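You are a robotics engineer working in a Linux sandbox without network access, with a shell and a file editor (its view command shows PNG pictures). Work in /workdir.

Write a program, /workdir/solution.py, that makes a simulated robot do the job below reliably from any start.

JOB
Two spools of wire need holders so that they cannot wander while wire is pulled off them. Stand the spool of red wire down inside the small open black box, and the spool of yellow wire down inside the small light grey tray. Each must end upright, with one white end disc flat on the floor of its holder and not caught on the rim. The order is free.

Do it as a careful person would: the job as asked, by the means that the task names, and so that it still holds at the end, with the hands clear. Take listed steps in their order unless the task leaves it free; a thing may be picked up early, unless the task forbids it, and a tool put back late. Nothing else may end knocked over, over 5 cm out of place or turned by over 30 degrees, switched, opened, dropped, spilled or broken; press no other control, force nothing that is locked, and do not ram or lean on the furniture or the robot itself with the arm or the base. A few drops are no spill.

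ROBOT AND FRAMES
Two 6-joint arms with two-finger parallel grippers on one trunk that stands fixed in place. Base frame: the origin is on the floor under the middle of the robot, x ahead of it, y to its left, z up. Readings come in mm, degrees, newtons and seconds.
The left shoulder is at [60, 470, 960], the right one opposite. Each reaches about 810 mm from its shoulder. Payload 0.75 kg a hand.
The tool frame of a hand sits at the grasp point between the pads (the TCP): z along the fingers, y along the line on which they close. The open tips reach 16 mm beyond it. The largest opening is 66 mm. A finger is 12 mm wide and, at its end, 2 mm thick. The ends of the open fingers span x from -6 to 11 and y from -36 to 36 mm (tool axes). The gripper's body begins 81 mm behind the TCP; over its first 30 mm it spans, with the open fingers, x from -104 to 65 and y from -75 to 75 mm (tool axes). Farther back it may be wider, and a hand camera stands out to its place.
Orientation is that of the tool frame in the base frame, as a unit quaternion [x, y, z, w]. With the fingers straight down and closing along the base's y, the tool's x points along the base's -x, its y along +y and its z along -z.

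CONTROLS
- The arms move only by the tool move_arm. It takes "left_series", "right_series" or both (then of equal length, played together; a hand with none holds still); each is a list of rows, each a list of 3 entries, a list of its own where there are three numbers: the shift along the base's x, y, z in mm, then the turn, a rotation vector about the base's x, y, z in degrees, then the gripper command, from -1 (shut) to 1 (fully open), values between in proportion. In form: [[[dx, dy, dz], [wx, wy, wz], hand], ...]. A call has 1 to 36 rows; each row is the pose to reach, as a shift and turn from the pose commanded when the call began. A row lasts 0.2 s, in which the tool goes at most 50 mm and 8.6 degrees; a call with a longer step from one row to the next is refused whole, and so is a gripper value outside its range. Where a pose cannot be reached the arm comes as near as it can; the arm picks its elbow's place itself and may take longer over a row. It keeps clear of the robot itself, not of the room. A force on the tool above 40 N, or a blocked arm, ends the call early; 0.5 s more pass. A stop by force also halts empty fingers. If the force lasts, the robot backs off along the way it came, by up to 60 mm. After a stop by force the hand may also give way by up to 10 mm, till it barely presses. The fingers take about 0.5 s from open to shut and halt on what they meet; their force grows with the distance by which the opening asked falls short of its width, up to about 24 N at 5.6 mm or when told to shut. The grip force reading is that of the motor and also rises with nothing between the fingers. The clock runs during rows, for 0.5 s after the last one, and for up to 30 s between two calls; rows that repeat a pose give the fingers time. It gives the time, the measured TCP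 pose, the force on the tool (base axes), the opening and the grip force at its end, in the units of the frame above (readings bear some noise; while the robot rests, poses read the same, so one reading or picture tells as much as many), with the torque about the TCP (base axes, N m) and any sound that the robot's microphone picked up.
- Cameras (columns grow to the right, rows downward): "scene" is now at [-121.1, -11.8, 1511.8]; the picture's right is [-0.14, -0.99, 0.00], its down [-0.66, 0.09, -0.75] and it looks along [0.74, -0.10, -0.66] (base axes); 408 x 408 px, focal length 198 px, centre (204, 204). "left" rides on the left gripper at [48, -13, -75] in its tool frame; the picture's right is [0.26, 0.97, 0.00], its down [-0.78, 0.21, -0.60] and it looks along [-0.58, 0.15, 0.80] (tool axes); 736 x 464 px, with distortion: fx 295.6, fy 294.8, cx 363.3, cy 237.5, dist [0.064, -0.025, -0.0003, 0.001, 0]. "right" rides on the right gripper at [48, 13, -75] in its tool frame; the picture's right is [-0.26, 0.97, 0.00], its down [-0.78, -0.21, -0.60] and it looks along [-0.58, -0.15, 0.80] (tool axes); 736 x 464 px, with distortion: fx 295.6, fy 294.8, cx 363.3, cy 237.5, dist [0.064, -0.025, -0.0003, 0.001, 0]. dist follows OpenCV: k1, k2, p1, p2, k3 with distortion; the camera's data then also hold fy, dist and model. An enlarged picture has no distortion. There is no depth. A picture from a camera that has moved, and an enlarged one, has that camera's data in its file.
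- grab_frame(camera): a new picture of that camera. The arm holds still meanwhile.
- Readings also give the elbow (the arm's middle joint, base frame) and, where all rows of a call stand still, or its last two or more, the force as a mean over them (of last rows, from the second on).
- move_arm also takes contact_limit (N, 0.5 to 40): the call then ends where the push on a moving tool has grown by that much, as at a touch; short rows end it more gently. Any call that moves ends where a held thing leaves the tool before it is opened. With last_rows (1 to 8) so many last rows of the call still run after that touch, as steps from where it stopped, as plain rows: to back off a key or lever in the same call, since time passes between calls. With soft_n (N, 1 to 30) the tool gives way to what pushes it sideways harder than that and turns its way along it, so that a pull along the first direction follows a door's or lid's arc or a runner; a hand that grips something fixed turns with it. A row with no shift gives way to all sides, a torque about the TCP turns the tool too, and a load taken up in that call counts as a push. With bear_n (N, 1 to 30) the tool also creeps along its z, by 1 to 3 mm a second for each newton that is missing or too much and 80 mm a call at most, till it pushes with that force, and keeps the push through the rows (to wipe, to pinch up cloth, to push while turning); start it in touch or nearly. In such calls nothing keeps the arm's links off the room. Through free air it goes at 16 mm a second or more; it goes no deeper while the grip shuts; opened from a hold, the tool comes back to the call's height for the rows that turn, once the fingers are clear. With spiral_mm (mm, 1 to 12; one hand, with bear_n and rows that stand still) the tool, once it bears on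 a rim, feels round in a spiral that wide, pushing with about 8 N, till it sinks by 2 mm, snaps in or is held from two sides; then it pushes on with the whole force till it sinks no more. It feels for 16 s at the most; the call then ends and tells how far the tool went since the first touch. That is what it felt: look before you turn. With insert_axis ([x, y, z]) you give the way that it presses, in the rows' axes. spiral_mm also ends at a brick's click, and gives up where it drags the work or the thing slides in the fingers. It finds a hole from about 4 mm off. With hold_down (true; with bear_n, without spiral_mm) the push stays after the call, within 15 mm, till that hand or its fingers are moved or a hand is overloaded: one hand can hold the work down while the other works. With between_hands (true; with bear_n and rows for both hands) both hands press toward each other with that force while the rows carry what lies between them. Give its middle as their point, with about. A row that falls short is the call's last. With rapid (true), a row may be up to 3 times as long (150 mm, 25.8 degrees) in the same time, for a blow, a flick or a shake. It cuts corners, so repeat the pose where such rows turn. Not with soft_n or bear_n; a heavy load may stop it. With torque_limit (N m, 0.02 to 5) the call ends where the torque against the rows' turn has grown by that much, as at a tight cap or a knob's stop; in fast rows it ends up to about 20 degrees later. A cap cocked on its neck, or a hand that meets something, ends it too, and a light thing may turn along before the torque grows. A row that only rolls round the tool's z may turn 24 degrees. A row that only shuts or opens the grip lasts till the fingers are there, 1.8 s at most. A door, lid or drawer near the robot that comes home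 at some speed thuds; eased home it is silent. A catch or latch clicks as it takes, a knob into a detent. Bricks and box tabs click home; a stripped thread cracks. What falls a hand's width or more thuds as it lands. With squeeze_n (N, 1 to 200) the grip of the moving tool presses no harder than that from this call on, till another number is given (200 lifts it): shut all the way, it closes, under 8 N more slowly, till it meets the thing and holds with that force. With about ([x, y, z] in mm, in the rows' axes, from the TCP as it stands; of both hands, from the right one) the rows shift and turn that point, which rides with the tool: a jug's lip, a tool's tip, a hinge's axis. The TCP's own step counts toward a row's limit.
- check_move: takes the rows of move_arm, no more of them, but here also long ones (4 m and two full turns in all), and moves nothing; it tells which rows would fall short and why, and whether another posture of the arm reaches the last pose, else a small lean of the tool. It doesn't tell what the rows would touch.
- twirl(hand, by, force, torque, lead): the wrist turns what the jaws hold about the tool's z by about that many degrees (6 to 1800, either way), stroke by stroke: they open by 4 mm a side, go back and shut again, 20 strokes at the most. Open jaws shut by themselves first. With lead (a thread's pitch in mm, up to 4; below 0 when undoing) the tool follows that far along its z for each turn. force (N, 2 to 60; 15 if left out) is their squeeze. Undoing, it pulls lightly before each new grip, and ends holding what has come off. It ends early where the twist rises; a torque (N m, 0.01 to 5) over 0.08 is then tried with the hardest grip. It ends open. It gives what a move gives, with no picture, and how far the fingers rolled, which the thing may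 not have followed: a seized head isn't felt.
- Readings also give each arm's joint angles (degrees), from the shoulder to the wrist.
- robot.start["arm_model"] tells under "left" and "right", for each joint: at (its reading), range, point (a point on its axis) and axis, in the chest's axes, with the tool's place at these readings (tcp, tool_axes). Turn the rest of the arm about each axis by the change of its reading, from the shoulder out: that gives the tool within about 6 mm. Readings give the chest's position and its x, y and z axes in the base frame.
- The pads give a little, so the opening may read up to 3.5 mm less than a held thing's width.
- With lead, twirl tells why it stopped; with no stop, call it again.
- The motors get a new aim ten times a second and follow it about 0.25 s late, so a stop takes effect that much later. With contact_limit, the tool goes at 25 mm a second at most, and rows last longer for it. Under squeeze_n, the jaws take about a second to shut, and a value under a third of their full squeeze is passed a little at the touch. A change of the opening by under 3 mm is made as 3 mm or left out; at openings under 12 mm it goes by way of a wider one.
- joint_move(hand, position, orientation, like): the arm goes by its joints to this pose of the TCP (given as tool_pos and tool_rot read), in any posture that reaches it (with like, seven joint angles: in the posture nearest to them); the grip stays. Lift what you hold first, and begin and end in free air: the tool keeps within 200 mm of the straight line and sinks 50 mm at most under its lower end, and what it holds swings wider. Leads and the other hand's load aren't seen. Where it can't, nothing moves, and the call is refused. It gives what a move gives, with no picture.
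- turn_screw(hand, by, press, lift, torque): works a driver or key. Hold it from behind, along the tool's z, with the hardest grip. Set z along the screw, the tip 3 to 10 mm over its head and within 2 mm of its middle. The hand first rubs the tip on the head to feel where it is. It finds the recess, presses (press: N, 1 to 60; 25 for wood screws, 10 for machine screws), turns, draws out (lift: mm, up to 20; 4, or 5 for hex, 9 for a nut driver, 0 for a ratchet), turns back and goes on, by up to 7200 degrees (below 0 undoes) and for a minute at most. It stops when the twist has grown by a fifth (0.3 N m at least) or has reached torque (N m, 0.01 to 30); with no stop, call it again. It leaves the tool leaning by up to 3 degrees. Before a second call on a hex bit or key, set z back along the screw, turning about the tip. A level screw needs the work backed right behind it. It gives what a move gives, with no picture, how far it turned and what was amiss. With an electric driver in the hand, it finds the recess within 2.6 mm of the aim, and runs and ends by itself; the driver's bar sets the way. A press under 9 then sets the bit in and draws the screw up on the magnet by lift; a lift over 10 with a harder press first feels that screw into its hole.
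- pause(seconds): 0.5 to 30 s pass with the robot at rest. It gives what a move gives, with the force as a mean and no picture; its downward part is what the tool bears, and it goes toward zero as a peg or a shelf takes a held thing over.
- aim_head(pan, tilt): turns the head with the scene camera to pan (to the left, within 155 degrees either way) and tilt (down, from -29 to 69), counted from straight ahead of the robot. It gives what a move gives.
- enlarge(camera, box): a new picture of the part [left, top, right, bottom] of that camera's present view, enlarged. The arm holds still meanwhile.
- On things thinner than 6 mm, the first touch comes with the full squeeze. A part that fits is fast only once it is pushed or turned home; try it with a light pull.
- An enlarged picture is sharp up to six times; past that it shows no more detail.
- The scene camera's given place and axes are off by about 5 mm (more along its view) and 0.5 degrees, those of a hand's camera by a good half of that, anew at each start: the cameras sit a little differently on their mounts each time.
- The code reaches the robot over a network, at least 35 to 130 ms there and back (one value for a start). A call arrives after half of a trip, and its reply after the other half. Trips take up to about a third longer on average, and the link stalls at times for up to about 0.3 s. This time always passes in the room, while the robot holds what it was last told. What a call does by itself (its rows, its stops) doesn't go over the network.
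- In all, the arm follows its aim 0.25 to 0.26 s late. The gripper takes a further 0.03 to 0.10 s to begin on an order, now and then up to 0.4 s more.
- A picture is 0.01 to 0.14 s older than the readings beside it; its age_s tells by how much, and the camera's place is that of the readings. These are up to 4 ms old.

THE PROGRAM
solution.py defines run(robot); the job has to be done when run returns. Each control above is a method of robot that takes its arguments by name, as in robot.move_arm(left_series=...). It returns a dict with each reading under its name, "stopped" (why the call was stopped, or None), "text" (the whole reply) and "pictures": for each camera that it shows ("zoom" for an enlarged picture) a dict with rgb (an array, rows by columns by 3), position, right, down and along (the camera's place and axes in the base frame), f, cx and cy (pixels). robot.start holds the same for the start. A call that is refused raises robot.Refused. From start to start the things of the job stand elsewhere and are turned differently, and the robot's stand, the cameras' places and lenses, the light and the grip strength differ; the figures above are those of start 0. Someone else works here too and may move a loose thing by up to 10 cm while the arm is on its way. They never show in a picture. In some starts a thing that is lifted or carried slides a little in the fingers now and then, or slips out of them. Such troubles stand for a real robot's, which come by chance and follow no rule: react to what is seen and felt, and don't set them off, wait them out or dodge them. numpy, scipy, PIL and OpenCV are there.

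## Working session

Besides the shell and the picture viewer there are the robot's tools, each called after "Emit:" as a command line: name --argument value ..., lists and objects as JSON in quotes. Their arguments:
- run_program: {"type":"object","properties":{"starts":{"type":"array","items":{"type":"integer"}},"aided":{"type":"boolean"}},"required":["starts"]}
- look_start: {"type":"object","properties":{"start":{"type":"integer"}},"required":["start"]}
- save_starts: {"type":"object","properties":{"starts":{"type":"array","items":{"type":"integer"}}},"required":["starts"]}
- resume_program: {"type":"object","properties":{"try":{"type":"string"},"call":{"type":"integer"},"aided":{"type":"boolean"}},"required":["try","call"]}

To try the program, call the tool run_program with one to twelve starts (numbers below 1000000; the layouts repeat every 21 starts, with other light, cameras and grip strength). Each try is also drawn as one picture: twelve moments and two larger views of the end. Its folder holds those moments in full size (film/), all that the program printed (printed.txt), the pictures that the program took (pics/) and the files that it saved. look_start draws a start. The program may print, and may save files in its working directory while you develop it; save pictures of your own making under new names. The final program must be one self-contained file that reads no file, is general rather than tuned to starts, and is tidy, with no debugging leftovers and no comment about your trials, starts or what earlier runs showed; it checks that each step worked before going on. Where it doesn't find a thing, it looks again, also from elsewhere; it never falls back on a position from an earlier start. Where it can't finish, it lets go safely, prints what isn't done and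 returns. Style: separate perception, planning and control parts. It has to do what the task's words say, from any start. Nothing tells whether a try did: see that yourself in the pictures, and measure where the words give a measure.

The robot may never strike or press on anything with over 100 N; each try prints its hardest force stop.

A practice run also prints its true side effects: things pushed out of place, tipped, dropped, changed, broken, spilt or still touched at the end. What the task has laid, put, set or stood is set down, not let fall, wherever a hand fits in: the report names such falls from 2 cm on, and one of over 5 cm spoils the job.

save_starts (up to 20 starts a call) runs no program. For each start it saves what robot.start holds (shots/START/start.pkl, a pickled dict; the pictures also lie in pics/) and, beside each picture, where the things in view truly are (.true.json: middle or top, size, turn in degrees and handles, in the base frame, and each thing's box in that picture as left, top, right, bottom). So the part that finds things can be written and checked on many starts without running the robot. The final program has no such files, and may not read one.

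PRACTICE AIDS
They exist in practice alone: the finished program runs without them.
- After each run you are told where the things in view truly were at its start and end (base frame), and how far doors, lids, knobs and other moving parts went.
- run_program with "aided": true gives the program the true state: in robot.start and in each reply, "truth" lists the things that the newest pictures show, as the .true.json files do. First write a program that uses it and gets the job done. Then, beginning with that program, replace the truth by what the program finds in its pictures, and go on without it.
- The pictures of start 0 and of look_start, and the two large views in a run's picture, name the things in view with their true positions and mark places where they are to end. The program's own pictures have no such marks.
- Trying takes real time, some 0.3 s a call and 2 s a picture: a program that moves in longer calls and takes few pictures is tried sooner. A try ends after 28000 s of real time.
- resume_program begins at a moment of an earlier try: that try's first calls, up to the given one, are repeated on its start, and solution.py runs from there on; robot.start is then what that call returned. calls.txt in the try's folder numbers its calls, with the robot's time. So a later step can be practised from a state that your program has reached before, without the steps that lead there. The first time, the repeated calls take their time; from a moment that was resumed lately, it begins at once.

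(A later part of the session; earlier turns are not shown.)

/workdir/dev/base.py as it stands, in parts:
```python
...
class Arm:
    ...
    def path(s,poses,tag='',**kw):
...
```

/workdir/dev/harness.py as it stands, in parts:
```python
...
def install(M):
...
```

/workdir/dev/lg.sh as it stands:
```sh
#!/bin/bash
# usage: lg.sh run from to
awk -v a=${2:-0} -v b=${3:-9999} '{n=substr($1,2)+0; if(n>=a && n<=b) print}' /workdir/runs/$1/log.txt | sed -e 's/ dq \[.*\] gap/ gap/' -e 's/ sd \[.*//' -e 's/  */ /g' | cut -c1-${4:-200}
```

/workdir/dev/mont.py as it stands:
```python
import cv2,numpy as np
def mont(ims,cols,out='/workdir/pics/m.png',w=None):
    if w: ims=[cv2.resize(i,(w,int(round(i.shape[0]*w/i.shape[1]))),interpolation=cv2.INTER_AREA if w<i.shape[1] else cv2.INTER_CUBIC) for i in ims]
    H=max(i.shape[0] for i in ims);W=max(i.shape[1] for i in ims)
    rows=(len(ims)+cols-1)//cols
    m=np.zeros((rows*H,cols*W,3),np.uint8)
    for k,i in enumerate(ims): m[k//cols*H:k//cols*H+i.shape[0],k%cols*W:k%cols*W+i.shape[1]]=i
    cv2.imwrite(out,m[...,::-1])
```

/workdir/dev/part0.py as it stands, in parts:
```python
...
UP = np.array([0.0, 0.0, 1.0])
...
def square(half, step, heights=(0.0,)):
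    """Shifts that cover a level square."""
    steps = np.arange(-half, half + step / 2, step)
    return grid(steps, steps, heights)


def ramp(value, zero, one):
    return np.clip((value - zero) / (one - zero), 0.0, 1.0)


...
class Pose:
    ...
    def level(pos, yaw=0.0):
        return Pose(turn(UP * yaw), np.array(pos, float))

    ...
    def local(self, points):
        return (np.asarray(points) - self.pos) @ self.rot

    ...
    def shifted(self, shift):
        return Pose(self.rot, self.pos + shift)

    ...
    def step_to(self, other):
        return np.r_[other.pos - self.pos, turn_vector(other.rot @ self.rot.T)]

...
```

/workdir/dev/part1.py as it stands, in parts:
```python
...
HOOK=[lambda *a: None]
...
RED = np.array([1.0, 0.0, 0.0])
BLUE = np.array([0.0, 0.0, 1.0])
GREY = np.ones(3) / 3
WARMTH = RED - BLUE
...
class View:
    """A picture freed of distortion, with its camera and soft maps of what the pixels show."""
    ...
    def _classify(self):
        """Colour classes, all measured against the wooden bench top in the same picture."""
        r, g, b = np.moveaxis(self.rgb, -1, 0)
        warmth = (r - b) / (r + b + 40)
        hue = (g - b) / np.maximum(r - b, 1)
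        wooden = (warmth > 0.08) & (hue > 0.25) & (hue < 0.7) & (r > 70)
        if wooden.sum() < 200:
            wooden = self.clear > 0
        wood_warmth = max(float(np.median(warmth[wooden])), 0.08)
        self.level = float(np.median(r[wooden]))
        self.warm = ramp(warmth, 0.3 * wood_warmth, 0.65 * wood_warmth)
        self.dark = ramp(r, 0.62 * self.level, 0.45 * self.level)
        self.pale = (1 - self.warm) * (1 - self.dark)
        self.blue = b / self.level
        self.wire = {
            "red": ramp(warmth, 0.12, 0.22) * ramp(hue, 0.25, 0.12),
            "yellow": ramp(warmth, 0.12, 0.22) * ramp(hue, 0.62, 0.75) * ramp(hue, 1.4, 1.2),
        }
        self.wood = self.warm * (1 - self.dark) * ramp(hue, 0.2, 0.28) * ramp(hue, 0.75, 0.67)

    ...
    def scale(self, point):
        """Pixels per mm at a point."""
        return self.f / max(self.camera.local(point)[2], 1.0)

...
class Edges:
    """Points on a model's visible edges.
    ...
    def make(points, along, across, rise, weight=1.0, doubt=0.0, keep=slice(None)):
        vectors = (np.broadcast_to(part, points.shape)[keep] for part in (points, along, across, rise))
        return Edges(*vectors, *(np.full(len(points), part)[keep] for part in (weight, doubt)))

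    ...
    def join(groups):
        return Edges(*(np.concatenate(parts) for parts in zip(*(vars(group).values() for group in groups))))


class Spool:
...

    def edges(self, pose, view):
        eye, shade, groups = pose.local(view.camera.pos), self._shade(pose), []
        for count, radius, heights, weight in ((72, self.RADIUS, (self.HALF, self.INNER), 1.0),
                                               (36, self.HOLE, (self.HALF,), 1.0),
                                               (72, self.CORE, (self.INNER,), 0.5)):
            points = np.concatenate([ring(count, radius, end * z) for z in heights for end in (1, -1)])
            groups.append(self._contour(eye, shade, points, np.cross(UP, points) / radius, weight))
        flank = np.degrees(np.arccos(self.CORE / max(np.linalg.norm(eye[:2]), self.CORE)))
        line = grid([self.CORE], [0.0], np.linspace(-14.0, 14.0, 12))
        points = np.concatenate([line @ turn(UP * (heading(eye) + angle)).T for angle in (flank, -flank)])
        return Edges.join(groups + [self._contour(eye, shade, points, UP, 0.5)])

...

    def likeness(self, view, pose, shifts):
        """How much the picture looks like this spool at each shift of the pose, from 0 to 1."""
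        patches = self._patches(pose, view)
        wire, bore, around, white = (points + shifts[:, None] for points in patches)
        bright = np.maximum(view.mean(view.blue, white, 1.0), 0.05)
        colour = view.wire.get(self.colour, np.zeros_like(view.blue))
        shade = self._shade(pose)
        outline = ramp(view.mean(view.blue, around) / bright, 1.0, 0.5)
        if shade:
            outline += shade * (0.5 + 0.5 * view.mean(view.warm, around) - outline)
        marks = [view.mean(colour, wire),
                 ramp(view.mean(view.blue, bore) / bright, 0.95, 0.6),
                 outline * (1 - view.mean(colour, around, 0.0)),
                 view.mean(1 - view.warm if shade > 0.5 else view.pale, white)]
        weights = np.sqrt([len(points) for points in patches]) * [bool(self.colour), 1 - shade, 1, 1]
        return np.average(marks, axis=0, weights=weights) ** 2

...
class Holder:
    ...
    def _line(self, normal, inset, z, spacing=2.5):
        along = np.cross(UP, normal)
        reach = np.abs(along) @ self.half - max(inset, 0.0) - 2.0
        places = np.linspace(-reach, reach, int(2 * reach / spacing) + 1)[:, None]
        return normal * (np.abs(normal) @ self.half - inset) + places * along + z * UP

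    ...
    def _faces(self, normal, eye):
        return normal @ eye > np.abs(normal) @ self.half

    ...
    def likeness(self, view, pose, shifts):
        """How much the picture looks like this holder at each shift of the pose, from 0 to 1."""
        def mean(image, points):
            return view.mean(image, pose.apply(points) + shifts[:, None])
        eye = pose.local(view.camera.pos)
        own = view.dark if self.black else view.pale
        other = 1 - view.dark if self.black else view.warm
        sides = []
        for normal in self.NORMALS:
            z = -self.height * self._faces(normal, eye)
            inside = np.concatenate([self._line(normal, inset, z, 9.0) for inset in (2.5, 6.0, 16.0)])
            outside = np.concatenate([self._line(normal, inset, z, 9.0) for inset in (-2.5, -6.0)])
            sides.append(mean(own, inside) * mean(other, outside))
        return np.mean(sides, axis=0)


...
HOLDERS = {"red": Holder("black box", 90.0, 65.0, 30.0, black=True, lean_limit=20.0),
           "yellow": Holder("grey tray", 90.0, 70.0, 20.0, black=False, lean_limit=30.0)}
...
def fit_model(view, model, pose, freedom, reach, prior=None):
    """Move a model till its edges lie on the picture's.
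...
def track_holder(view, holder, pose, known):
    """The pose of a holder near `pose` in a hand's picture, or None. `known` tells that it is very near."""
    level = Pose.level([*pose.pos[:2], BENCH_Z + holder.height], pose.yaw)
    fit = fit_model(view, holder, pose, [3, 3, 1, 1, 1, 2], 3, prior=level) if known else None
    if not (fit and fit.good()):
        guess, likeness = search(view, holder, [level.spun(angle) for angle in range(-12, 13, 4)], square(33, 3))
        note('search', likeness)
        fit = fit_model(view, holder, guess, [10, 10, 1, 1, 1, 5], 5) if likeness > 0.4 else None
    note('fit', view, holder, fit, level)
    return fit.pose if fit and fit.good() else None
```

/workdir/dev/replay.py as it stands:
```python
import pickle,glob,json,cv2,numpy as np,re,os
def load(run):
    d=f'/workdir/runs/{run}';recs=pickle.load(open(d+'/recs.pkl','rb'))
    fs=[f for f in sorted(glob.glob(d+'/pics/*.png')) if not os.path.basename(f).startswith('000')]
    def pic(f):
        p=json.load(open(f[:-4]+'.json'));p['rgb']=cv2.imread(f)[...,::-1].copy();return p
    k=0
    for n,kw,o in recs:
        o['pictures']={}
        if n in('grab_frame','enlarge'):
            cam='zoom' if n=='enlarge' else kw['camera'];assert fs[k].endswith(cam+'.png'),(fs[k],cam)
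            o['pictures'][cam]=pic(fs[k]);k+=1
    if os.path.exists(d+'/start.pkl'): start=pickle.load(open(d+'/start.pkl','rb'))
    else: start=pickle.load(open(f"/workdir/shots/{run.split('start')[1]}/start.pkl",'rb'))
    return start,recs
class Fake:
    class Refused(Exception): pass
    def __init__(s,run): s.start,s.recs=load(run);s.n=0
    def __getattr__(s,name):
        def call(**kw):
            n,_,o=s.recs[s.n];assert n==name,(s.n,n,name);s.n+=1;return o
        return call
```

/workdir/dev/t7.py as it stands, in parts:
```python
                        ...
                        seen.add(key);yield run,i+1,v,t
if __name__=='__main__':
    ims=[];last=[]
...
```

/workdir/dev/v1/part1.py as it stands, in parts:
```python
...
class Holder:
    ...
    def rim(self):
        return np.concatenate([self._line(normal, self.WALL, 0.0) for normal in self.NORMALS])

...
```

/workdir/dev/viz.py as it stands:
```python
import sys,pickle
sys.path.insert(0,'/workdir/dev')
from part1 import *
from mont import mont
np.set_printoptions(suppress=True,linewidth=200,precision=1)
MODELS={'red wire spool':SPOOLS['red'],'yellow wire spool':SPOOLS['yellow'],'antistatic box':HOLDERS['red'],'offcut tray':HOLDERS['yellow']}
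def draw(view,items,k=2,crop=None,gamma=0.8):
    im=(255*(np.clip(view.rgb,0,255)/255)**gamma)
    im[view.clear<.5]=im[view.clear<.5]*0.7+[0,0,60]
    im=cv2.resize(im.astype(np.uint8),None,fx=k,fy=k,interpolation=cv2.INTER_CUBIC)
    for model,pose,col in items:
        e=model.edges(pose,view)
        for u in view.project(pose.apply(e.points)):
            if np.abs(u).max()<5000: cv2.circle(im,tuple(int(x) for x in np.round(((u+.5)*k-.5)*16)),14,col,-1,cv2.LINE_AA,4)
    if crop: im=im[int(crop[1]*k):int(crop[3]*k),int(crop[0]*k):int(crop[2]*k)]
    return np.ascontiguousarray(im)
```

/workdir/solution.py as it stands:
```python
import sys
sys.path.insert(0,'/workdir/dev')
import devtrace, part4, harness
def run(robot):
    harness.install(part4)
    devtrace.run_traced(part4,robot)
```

```bash
cd /workdir/dev; ./lg.sh 014_start43 53 58 170; echo; ./lg.sh 014_start50 86 100 250 | cut -c1-230; grep TRUTH ../runs/014_start50/log.txt | sed 's/.*offray/offray/' | cut -c1-50;  python3 - <<'E'
import cv2,glob
from mont import mont
ims=[]
for r,a,b in (('014_start43',55,57),('014_start50',89,99)):
    for n in range(a,b+1):
        for f in glob.glob(f'/workdir/runs/{r}/ov/{n:03d}.jpg'): ims.append(cv2.imread(f)[...,::-1])
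mont(ims[:6],3,w=530)
E
```

```text
[53 78.2] gap 54.7
[54 80.4] move left 6 to [401.5 293.3 845.2] err [ 1.5 -0.5 0. 0.1 0.1 -0.2] gap 54.7 
[55 80.4] held Spool sup 1.00 n 112 d [-0.6 -0.9 0.3 -0.1 0.1 0. ]
[56 83.4] move left 10 to [503.7 219. 846.6] err [ 2.1 -0.5 1.9 -0. -0.4 0.7] gap 54.7 
[57 83.4] held Spool sup 0.99 n 112 d [-0.1 0.1 0.1 0.1 0.2 0. ]
[57 83.4] search 0.68
[57 83.4] fit Holder sup 0.42 n 36 d [ 8. 3.9 -0.2 -0.2 0.1 0.2]

[86 134.8] move right 6 to [385.4 -67.4 841.2] err [-0.1 -0.5 -1.3 -0.3 0.1 -0.1] gap 55.0 
[87 134.8] held Spool sup 0.98 n 124 d [-0.7 0.2 -0.8 -0.1 0. 0. ]
[88 138.1] move right 12 to [516.3 -28.4 846.6] err [ 1.1 0.7 3.4 -0.2 0. 0.1] gap 54.5 
[89 138.1] held Spool sup 0.84 n 107 d [-0.5 -0.4 -0.3 0.2 0.1 0. ]
[89 138.1] search 0.63
[89 138.1] fit Holder sup 0.89 n 48 d [-5.8 2.1 -2.1 0.2 -0.4 5.6]
[89 138.1] place [-1.1 -6.7 29.2] 0.52 -1.61 [10.1 -0.2 20.1] 54.5
[90 140.6] move right 7 to [510. -26. 825.2] err [-0.1 0.5 1.8 0.6 -0.5 -0.2] gap 54.5 
[91 140.6] held Spool sup 0.90 n 114 d [ 0.1 0. -0.1 0.1 0. -0. ]
[91 140.6] fit Holder sup 0.89 n 56 d [ 2. 1.1 -3. 1.3 0.5 0.3]
[91 140.6] place [-0.6 2. 8.6] 1.23 3.09 [10.1 -0.2 20.2] 54.5
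[92 142.7] move right 6 to [511.3 -24.6 810. ] err [-0.4 0.8 1.5 0.2 0.2 -0.1] gap 54.5 
[93 142.7] held Spool sup 0.91 n 116 d [ 0.7 0.4 -0.5 0.2 -0.7 -0. ]
[93 142.7] fit Holder sup 0.90 n 57 d [ 0.3 0.2 -2.8 1. 0.7 0.1]
[93 142.7] place [ 0.9 0.1 -7.2] 1.27 4.96 [ 9.5 -0.4 20.9] 54.5
[94 144.6] move right 4 to [512.8 -26. 802.2] err [ 1.2 -0.5 -1.9 0. -0.1 0.1] gap 54.5 
[95 146.2] move right 4 to [513.8 -24.6 801.7] err [ 2.1 0.9 5.6 0.4 -0.6 -0.1] gap 54.5 
[95 146.2] touch 3.0 2.55
[97 149.8] move right 7 to [499.4 -36.5 853.2] err [-0.2 0. 0.8 0.1 -0.3 0. ] gap 66.0 
[98 149.8] fit Spool sup 0.95 n 142 d [-0.4 -0.1 -0.4 -1. -0.7 -0. ]
[98 149.8] fit Holder sup 0.84 n 68 d [ 1.4 2.7 -5.3 1.2 -0.4 -0. ]
[98 149.8] seated [ -2.2 -1. -13.3] 2.04
[99 154.8] move right 20 to [ 248.1 -382.6 1003.7] err [-1.9 -2.6 -4.4 -0. 0.2 0.2] gap 66.0 
[100 154.8] TRUTH [('redool', [339.0, 9.0, 779.0], 0, 82.0), ('yelool', [514.0, -34.0, 781.0], 0, -153.0), ('antbox', [543.0, 173.0, 775.0], 0, -1.0)]
[5 7.7] TRUTH [('redool', [392.0, 75.0, 779.0], 0,
[24 38.1] TRUTH [('redool', [392.0, 75.0, 779.0], 
[47 74.1] TRUTH [('redool', [512.0, -38.0, 781.0],
[70 112.7] TRUTH [('redool', [339.0, 9.0, 779.0], 
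[100 154.8] TRUTH [('redool', [339.0, 9.0, 779.0],
[129 198.6] TRUTH [('redool', [542.0, 173.0, 781.0
```

View /workdir/pics/m.png

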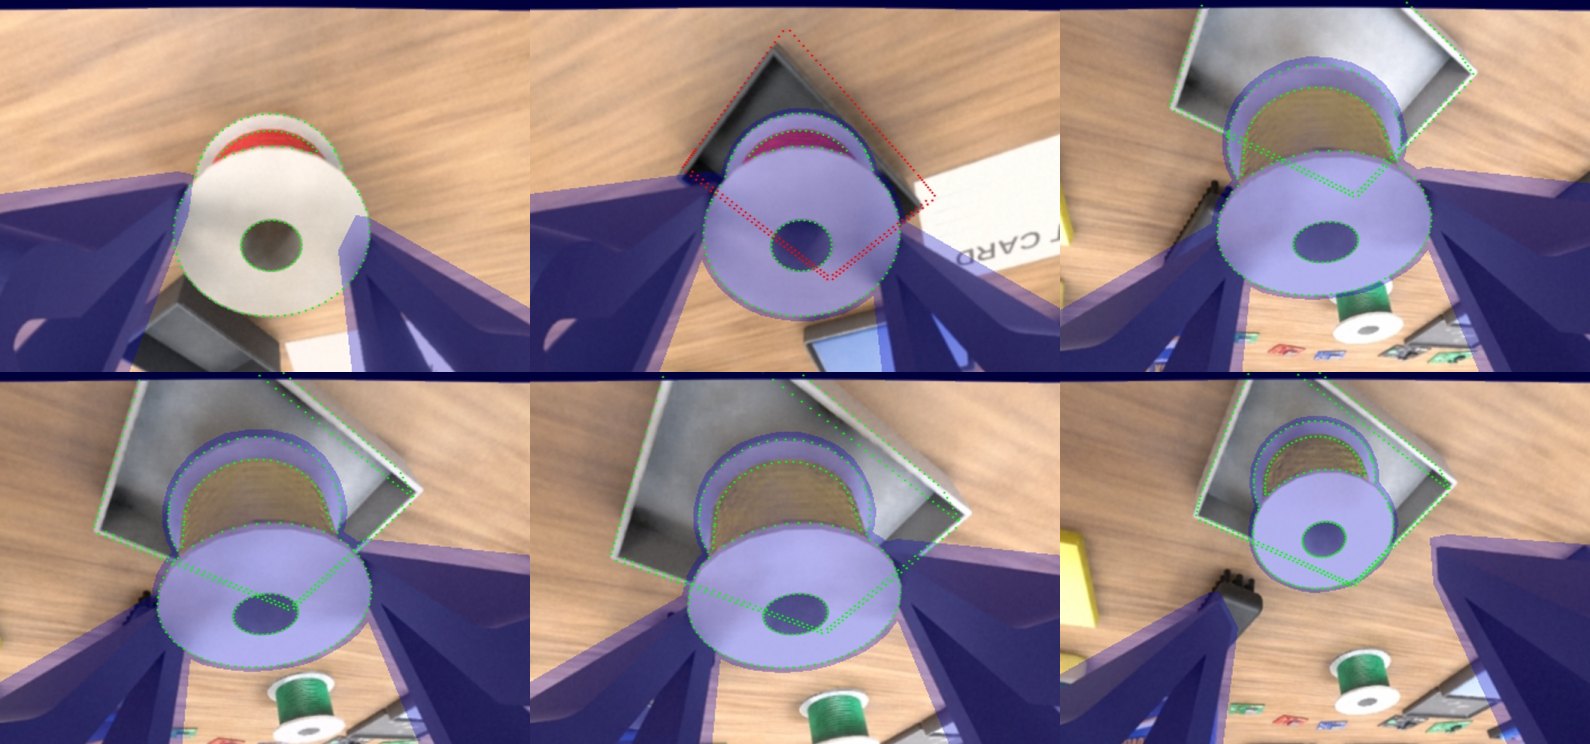

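```bash
cd /workdir/dev; cat > t8.py <<'E'
"""replay a run offline with the present code as far as the calls match; collects track_holder inputs"""
import sys,pickle,copy,io,contextlib,os
sys.path.insert(0,'/workdir/dev')
import replay,part4,harness,numpy as np,json
def collect(run):
    out=[];f=replay.Fake(run);th=part4.track_holder
    def spy(view,holder,pose,known):
        r=th(view,holder,pose,known);out.append((run,f.n,copy.deepcopy(view),holder.name,pose,known,r));return r
    part4.track_holder=spy
    keep=(part4.move_spool,part4.lower_into);import part2,part3;pj=part2.plan_job;rv=part3.read_view
    txt=open(f'/workdir/runs/{run}/printed.txt').readline()
    if 'harness' in open(f'/workdir/runs/{run}/solution.py').read():
        harness.take=lambda: eval(txt[txt.index('{'):]);harness.install(part4)
    try:
        with contextlib.redirect_stdout(io.StringIO()): part4.run(f)
    except (AssertionError,IndexError) as e: print(run,'stopped',repr(e))
    part4.track_holder=th;part4.move_spool,part4.lower_into=keep;part2.plan_job=pj;part3.read_view=rv
    return out
if __name__=='__main__':
    for run in sys.argv[1:]:
        o=collect(run);pickle.dump(o,open(f'/workdir/dev/hold/{run}.pkl','wb'));print(run,len(o))
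E
mkdir -p hold; (python3 t8.py 014_start43 014_start44 014_start47 010_start21 010_start23 010_start26 010_start28 > /tmp/a.txt &  python3 t8.py 014_start50 014_start49 013_start27 010_start29 010_start31 009_start1 009_start25 009_start30 > /tmp/b.txt; wait); cat /tmp/a.txt /tmp/b.txt | grep -v "^{"
python3 - <<'E'
from viz import *
o=pickle.load(open('hold/014_start50.pkl','rb'))
ims=[]
for run,n,v,name,pose,known,r in o:
    if n in(91,98):
        ims.append(draw(v,[],k=4,crop=(300,0,520,150),gamma=1));ims.append(draw(v,[(HOLDERS['yellow'],r,(0,255,0))],k=4,crop=(300,0,520,150),gamma=1))
mont(ims,2,w=780)
E
```

```text
014_start43 6
014_start44 8
014_start47 5
010_start21 9
010_start23 stopped AssertionError((17, 'move_arm', 'pause'))
010_start23 0
010_start26 8
010_start28 stopped AssertionError((54, 'move_arm', 'pause'))
010_start28 4
014_start50 10
014_start49 5
013_start27 5
010_start29 stopped AssertionError((49, 'move_arm', 'pause'))
010_start29 6
010_start31 10
009_start1 stopped AssertionError((43, 'move_arm', 'pause'))
009_start1 4
009_start25 stopped AssertionError((17, 'move_arm', 'pause'))
009_start25 0
009_start30 9
```

View /workdir/pics/m.png

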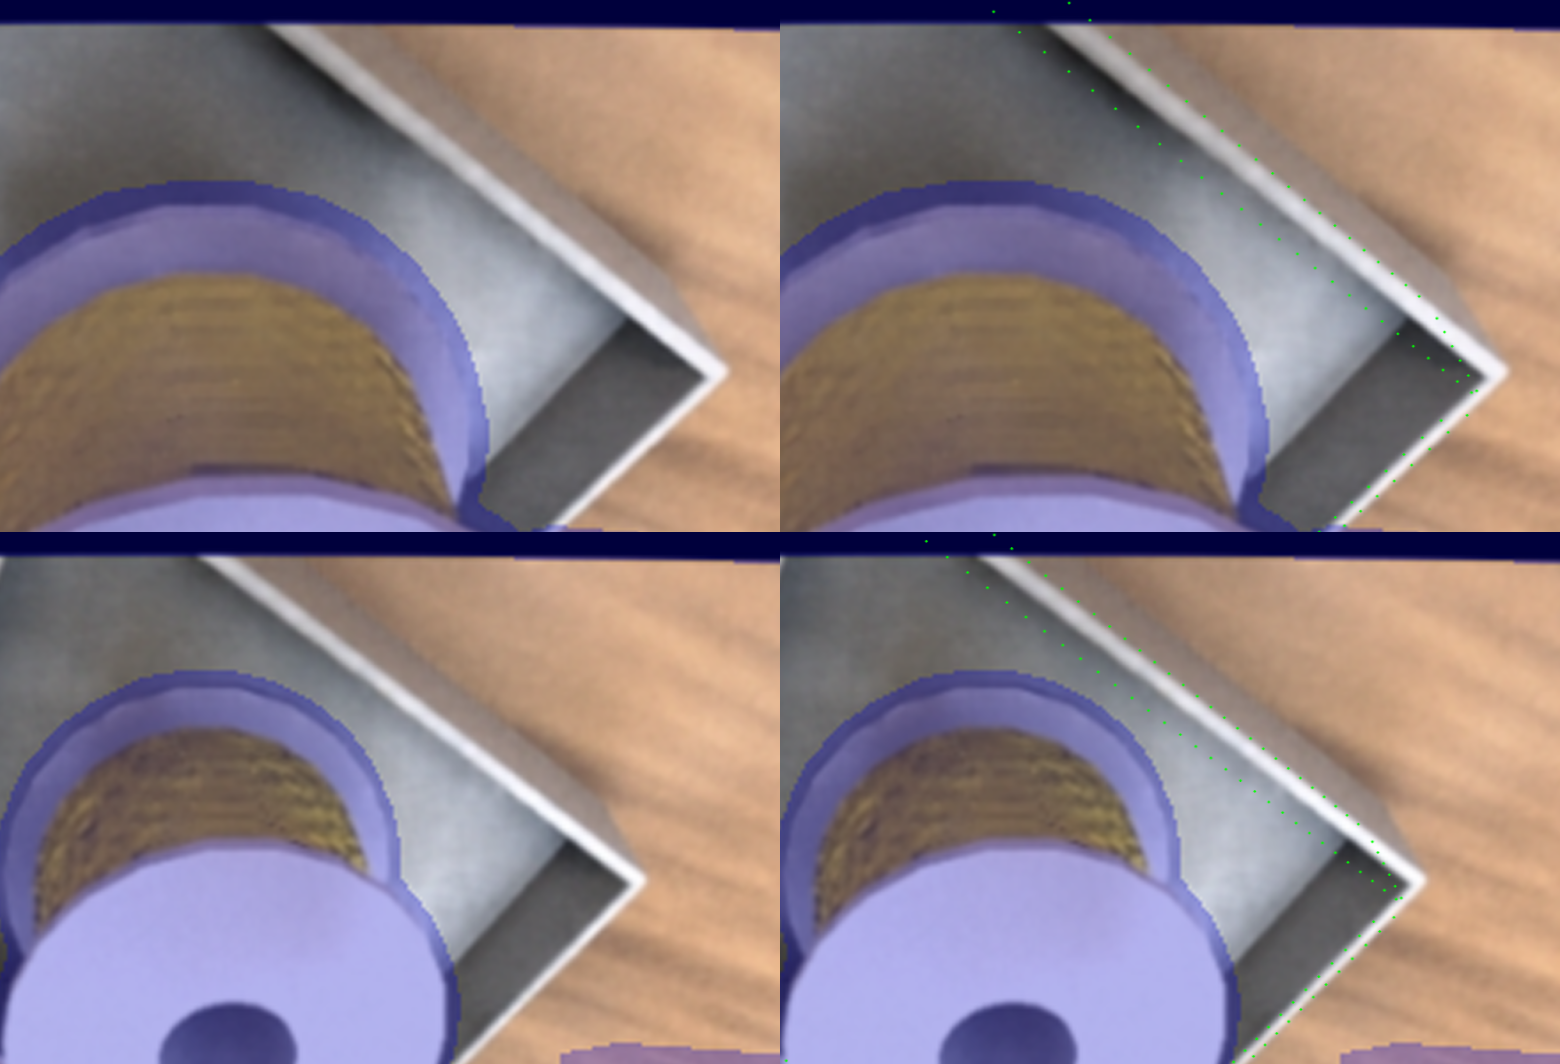

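```bash
cd /workdir/dev; cat t5.py | head -40; python3 - <<'E'
from viz import *
o=pickle.load(open('hold/014_start43.pkl','rb'))
run,n,v,name,pose,known,r=[x for x in o if x[1]==57][0]
h=HOLDERS['red'];level=Pose.level([*pose.pos[:2],790],pose.yaw)
sh=square(15,3);s=h.likeness(v,level,sh).reshape(11,11)
np.set_printoptions(precision=2);print(s)
f=fit_model(v,h,level.shifted([10,0,0]),[10,10,1,1,1,5],5);print(f.support,f.count,f.pose.pos-level.pos)
for d in square(9,9): 
    f=fit_model(v,h,level.shifted(d),[10,10,1,1,1,5],5);print(d,round(f.support,2),f.count,f.pose.pos-level.pos)
mont([np.uint8(255*np.stack([v.dark]*3,-1)*(0.5+0.5*v.clear[...,None]))[:330,130:600],draw(v,[],k=1,crop=(130,0,600,330),gamma=1)],2)
E
```

```text
import sys,time,glob,json
from viz import *
import part1 as P
from replay import load
def L(f):
    p=json.load(open(f[:-4]+'.json'));p['rgb']=cv2.imread(f)[...,::-1].copy();return p
ims=[]
for s in [0,1,2,4,5,6,7,8,9,10]:
    fs=sorted(glob.glob(f'/workdir/runs/008_start{s}/pics/*zoom.png'))
    for f in (fs[0],fs[-1]):
        t=time.time();v=View(L(f));st=find_standing(v);items=[(Spool(),p,(0,255,0)) for p in st]
        out=[]
        for p in st:
            out.append('%.2f/%.2f r%.2f y%.2f'%(Spool().likeness(v,p,np.zeros((1,3)))[0],fit_model(v,Spool(),p,STANDING,2).support,SPOOLS['red'].wire_share(v,p),SPOOLS['yellow'].wire_share(v,p)))
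        pts,room=free_places(v)
        for p in st: v.hide(p,Spool.hulls(1.5))
        for c,h in HOLDERS.items():
            p=find_holder(v,h,st)
            if p: items.append((h,p,(255,0,255)));out.append('%s %.2f'%(c,h.likeness(v,p,np.zeros((1,3)))[0]))
        print(s,out,'%.1fs'%(time.time()-t))
        im=draw(v,items,k=1.3)
        for u in v.project(pts[::3]): cv2.circle(im,tuple(int(x) for x in u*1.3),0,(0,255,255),-1)
        if f==fs[-1] and s in (0,1,4,7,8,9): ims.append(im[60:420])
mont(ims,3)
[[0.14 0.19 0.29 0.41 0.27 0.25 0.27 0.2  0.18 0.18 0.22]
 [0.19 0.22 0.27 0.41 0.3  0.23 0.22 0.25 0.26 0.22 0.24]
 [0.17 0.16 0.24 0.42 0.34 0.29 0.32 0.33 0.3  0.22 0.2 ]
 [0.17 0.14 0.2  0.41 0.44 0.36 0.34 0.38 0.25 0.23 0.23]
 [0.14 0.15 0.28 0.35 0.51 0.4  0.28 0.29 0.29 0.3  0.29]
 [0.24 0.22 0.24 0.3  0.46 0.41 0.4  0.33 0.36 0.42 0.39]
 [0.22 0.23 0.2  0.26 0.51 0.48 0.49 0.45 0.54 0.41 0.36]
 [0.21 0.2  0.18 0.3  0.45 0.61 0.68 0.48 0.43 0.41 0.29]
 [0.23 0.24 0.27 0.3  0.55 0.64 0.63 0.6  0.37 0.32 0.25]
 [0.3  0.29 0.41 0.44 0.54 0.59 0.49 0.46 0.3  0.23 0.24]
 [0.38 0.37 0.36 0.42 0.29 0.41 0.38 0.33 0.27 0.21 0.21]]
0.8732394366197183 62 [11.29 -2.6  -0.2 ]
[-9. -9.  0.] 0.36 24 [ -4.5  -10.9    0.12]
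[-9.  0.  0.] 0.02 1 [-7.57 -0.76 -0.12]
[-9.  9.  0.] 0.03 2 [-7.19  1.48 -0.05]
[ 0. -9.  0.] 0.32 24 [-1.55 -9.58  0.15]
[0. 0. 0.] 0.04 3 [ 2.09 -1.64  0.1 ]
[0. 9. 0.] 0.39 32 [ 4.7  10.28 -0.17]
[ 9. -9.  0.] 0.35 26 [ 6.46 -4.82  0.07]
[9. 0. 0.] 0.85 60 [11.32 -2.65 -0.2 ]
[9. 9. 0.] 0.41 35 [ 7.9   4.13 -0.19]
```

View /workdir/pics/m.png

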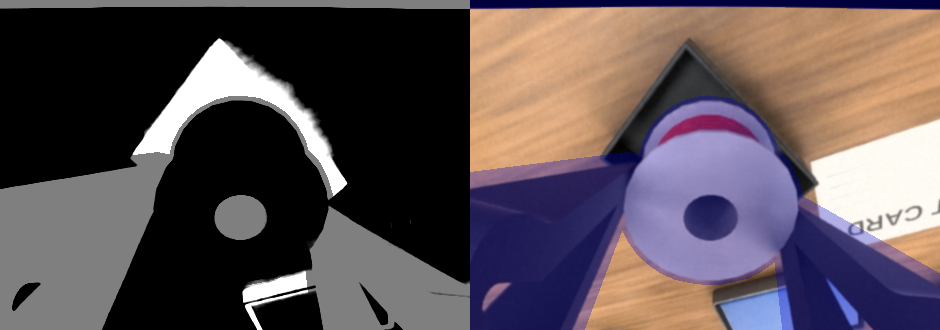

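```bash
cd /workdir/dev; python3 t5.py > /tmp/before.txt; python3 - <<'E'
s=open('part1.py').read()
s=s.replace('''        self.dark = ramp(r, 0.62 * self.level, 0.45 * self.level)
        self.pale = (1 - self.warm) * (1 - self.dark)
''','''        dim = ramp(r, 0.62 * self.level, 0.45 * self.level)
        self.dark = dim * ramp(warmth, 0.8 * wood_warmth, 0.5 * wood_warmth)
        self.pale = (1 - self.warm) * (1 - dim)
''').replace("self.wood = self.warm * (1 - self.dark) *","self.wood = self.warm * (1 - dim) *")
a=s.index("    def edges(self, pose, view):\n        eye, groups = pose.local(view.camera.pos), []\n        outline = RED")
b=s.index("    def likeness(self, view, pose, shifts):\n        \"\"\"How much the picture looks like this holder")
s=s[:a]+'''    def _outline_edges(self, eye):
        """The outline against the bench, and the rim where a wall shows beside it."""
        outline, groups = RED - 0.7 * BLUE if self.black else WARMTH, []
        for normal in self.NORMALS:
            along = np.cross(UP, normal)
            beyond = normal @ eye - np.abs(normal) @ self.half
            facing = self._faces(normal, eye)
            groups.append(Edges.make(self._line(normal, 0.0, -self.height * facing), along, normal, outline))
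            if beyond > 0.12 * eye[2]:
                groups.append(Edges.make(self._line(normal, 0.0, 0.0), along, normal, -GREY, 0.5))
            if beyond < -0.12 * eye[2]:
                groups.append(Edges.make(self._line(normal, self.WALL, 0.0), along, normal, GREY, 0.5))
            if facing != self._faces(along, eye):
                corner = (normal + along) * self.half - np.arange(2.0, self.height - 1, 3.0)[:, None] * UP
                groups.append(Edges.make(corner, UP, normal + along, outline))
        return groups

    def _rim_edges(self):
        """Both edges of a bright rim. Light walls take on the bench's colour, so from close by these are surer."""
        return [Edges.make(self._line(normal, inset, 0.0), np.cross(UP, normal), normal, rise, weight)
                for normal in self.NORMALS for inset, rise, weight in ((0.0, -BLUE, 1.0), (self.WALL, GREY, 0.5))]

    def edges(self, pose, view):
        by_rim = not self.black and view.scale(pose.pos) > 1.2
        return Edges.join(self._rim_edges() if by_rim else self._outline_edges(pose.local(view.camera.pos)))

'''+s[b:]
s=s.replace('''            z = -self.height * self._faces(normal, eye)
            inside = np.concatenate([self._line(normal, inset, z, 9.0) for inset in (2.5, 6.0, 16.0)])
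''','''            z = -self.height * self._faces(normal, eye)
            inside = np.concatenate([self._line(normal, inset, z * self.black, 9.0) for inset in (2.5, 6.0, 16.0)])
''')
s=s.replace('''        fit = fit_model(view, holder, guess, [10, 10, 1, 1, 1, 5], 5) if likeness > 0.4 else None
''','''        fits = [fit_model(view, holder, guess.shifted(shift), [10, 10, 1, 1, 1, 5], 5) for shift in square(6, 6)]
        fit = max(fits, key=lambda fit: fit.support * fit.count) if likeness > 0.4 else None
''')
open('part1.py','w').write(s)
E
python3 t5.py > /tmp/after.txt; paste <(grep -o "^[0-9]* \|'red [0-9.]*\|'yellow [0-9.]*" /tmp/before.txt | tr '\n' ' ' | sed 's/ \([0-9]\+\)  /\n\1 /g') <(grep -o "^[0-9]* \|'red [0-9.]*\|'yellow [0-9.]*" /tmp/after.txt | tr '\n' ' '| sed 's/ \([0-9]\+\)  /\n\1 /g')
cat > t9.py <<'E'
from viz import *
import glob
log=[]
HOOK[0]=lambda *a: log.append(a)
for f in sorted(glob.glob('hold/*.pkl')):
    for run,n,v,name,pose,known,r in pickle.load(open(f,'rb')):
        h=[h for h in HOLDERS.values() if h.name==name][0]
        fix=View.__new__(View);fix.__dict__=v.__dict__;v._classify()
        log.clear();p=track_holder(v,h,pose,known);fit=log[-1][3]
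        d=None if p is None or r is None else r.step_to(p)
        if d is None or np.abs(d[:3]).max()>0.8 or fit.support<0.85 or len(sys.argv)>1: print(run,n,name,known,'like %.2f'%log[0][1] if len(log)>1 else '', 'NONE' if fit is None else 'sup %.2f n %d'%(fit.support,fit.count),'was',r is not None,'d',d,'z',None if p is None else round(p.pos[2]-760-h.height,1))
E
python3 t9.py
```

```text
0  'red 0.87 'yellow 0.87	0  'red 0.78 'yellow 0.88
0 'red 0.77	0 'red 0.69
1 'red 0.86 'yellow 0.88	1 'red 0.79 'yellow 0.90
1 'red 0.68 'yellow 0.81	1 'red 0.66 'yellow 0.79
2 'red 0.90 'yellow 0.80	2 'red 0.84 'yellow 0.83
2 'red 0.86 'yellow 0.71	2 'red 0.79 'yellow 0.73
4 'red 0.92 'yellow 0.82	4 'red 0.81 'yellow 0.89
4 'red 0.88 'yellow 0.68	4 'red 0.77 'yellow 0.73
5 'red 0.82 'yellow 0.84	5 'red 0.63 'yellow 0.91
5 'red 0.77 'yellow 0.74	5 'red 0.56 'yellow 0.78
6 'red 0.93 'yellow 0.77	6 'red 0.89 'yellow 0.78
6 'red 0.91 'yellow 0.66	6 'red 0.86 'yellow 0.65
7 'red 0.92 'yellow 0.63	7 'red 0.89 'yellow 0.76
7 'red 0.89 'yellow 0.52	7 'red 0.86 'yellow 0.61
8 'red 0.82 'yellow 0.86	8 'red 0.73 'yellow 0.87
8 'red 0.78 'yellow 0.77	8 'red 0.70 'yellow 0.75
9 'red 0.89 'yellow 0.86	9 'red 0.84 'yellow 0.89
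9 'red 0.85 'yellow 0.72	9 'red 0.77 'yellow 0.73
10 'red 0.90 'yellow 0.87	10 'red 0.78 'yellow 0.90
10 'red 0.84 'yellow 0.74 	10 'red 0.71 'yellow 0.76 
009_start30 52 grey tray True  sup 0.98 n 62 was True d [-1.3  0.8  1.1 -1.1 -0.4  0. ] z -0.2
010_start21 20 black box False like 0.84 sup 0.78 n 58 was True d [ 1.6 -2.   1.5 -2.6  0.  -0.1] z 1.0
010_start21 22 black box True  sup 0.80 n 53 was True d [0. 0. 0. 0. 0. 0.] z -1.9
010_start21 24 black box True  sup 0.77 n 49 was True d [0. 0. 0. 0. 0. 0.] z -1.1
010_start21 26 black box True  sup 0.80 n 52 was True d [0. 0. 0. 0. 0. 0.] z -1.5
010_start21 31 black box True  sup 0.65 n 68 was True d [0. 0. 0. 0. 0. 0.] z -1.2
010_start21 49 grey tray False like 0.52 sup 1.00 n 40 was True d [-1.2 -2.7  2.  -0.6  0.4 -1.5] z 0.7
010_start31 20 black box False like 0.73 sup 1.00 n 65 was True d [-0.8  0.1 -0.6  0.3  0.3 -1.2] z -1.0
014_start43 30 black box False like 0.45 sup 0.06 n 3 was False d None z None
014_start43 57 black box False like 0.71 sup 0.86 n 61 was False d None z -0.2
014_start50 40 grey tray False like 0.49 sup 1.00 n 65 was True d [-0.1  1.6  1.3 -0.7  0.5 -0. ] z -1.6
014_start50 89 grey tray False like 0.61 sup 0.98 n 49 was True d [-1.6 -0.1  1.2 -1.   0.1  0.4] z -0.9
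014_start50 91 grey tray True  sup 0.98 n 60 was True d [-3.9  0.3  2.3 -2.  -1.2  0.1] z -0.7
014_start50 93 grey tray True  sup 0.79 n 48 was True d [-0.9  0.1  0.6 -0.7  0.3  0.1] z -2.2
014_start50 98 grey tray True  sup 0.84 n 64 was True d [-1.3 -1.6  2.  -0.1  1.7  0.2] z -3.2
```

```bash
cd /workdir/dev; python3 - <<'E'
s=open('part1.py').read()
s=s.replace('''        dim = ramp(r, 0.62 * self.level, 0.45 * self.level)
        self.dark = dim * ramp(warmth, 0.8 * wood_warmth, 0.5 * wood_warmth)
        self.pale = (1 - self.warm) * (1 - dim)
''','''        self.dark = ramp(r, 0.62 * self.level, 0.45 * self.level)
        self.black = self.dark * ramp(warmth, 0.8 * wood_warmth, 0.5 * wood_warmth)
        self.pale = (1 - self.warm) * (1 - self.dark)
''').replace("self.wood = self.warm * (1 - dim) *","self.wood = self.warm * (1 - self.dark) *")
s=s.replace("other = 1 - view.dark if self.black else view.warm","other = 1 - view.black if self.black else view.warm")
open('part1.py','w').write(s)
E
python3 t5.py | grep -o "'red [0-9.]*" | tr '\n' ' '; python3 t9.py; python3 - <<'E'
from viz import *
ims=[]
for f,ns in (('010_start21',(22,31)),('014_start50',(93,98))):
  for run,n,v,name,pose,known,r in pickle.load(open(f'hold/{f}.pkl','rb')):
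    if n in ns:
        h=[h for h in HOLDERS.values() if h.name==name][0];v._classify()
        p=track_holder(v,h,pose,known)
        ims.append(draw(v,[(h,p,(0,255,0))],k=2.2,crop=(190,0,540,250),gamma=.7))
mont(ims,2)
E
```

```text
'red 0.87 'red 0.78 'red 0.86 'red 0.68 'red 0.90 'red 0.86 'red 0.92 'red 0.88 'red 0.82 'red 0.77 'red 0.93 'red 0.91 'red 0.92 'red 0.89 'red 0.82 'red 0.79 'red 0.89 'red 0.85 'red 0.90 'red 0.85 009_start30 52 grey tray True  sup 0.98 n 62 was True d [-1.3  0.8  1.1 -1.1 -0.4  0. ] z -0.2
010_start21 20 black box False like 0.86 sup 0.76 n 52 was True d [-0.  0.  0. -0. -0. -0.] z -0.5
010_start21 22 black box True  sup 0.80 n 53 was True d [0. 0. 0. 0. 0. 0.] z -1.9
010_start21 24 black box True  sup 0.77 n 49 was True d [0. 0. 0. 0. 0. 0.] z -1.1
010_start21 26 black box True  sup 0.80 n 52 was True d [0. 0. 0. 0. 0. 0.] z -1.5
010_start21 31 black box True  sup 0.65 n 68 was True d [0. 0. 0. 0. 0. 0.] z -1.2
010_start21 49 grey tray False like 0.52 sup 1.00 n 40 was True d [-1.2 -2.7  2.  -0.6  0.4 -1.5] z 0.7
010_start31 20 black box False like 0.73 sup 1.00 n 65 was True d [-0.8  0.1 -0.6  0.3  0.3 -1.2] z -1.0
014_start43 30 black box False like 0.45 sup 0.06 n 3 was False d None z None
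014_start43 57 black box False like 0.73 sup 0.86 n 61 was False d None z -0.2
014_start43 82 black box False like 0.70 sup 0.95 n 71 was True d [ 0.1 -0.2 -0.8  0.8 -0.8  0.1] z -0.5
014_start50 40 grey tray False like 0.49 sup 1.00 n 65 was True d [-0.1  1.6  1.3 -0.7  0.5 -0. ] z -1.6
014_start50 89 grey tray False like 0.61 sup 0.98 n 49 was True d [-1.6 -0.1  1.2 -1.   0.1  0.4] z -0.9
014_start50 91 grey tray True  sup 0.98 n 60 was True d [-3.9  0.3  2.3 -2.  -1.2  0.1] z -0.7
014_start50 93 grey tray True  sup 0.79 n 48 was True d [-0.9  0.1  0.6 -0.7  0.3  0.1] z -2.2
014_start50 98 grey tray True  sup 0.84 n 64 was True d [-1.3 -1.6  2.  -0.1  1.7  0.2] z -3.2
```

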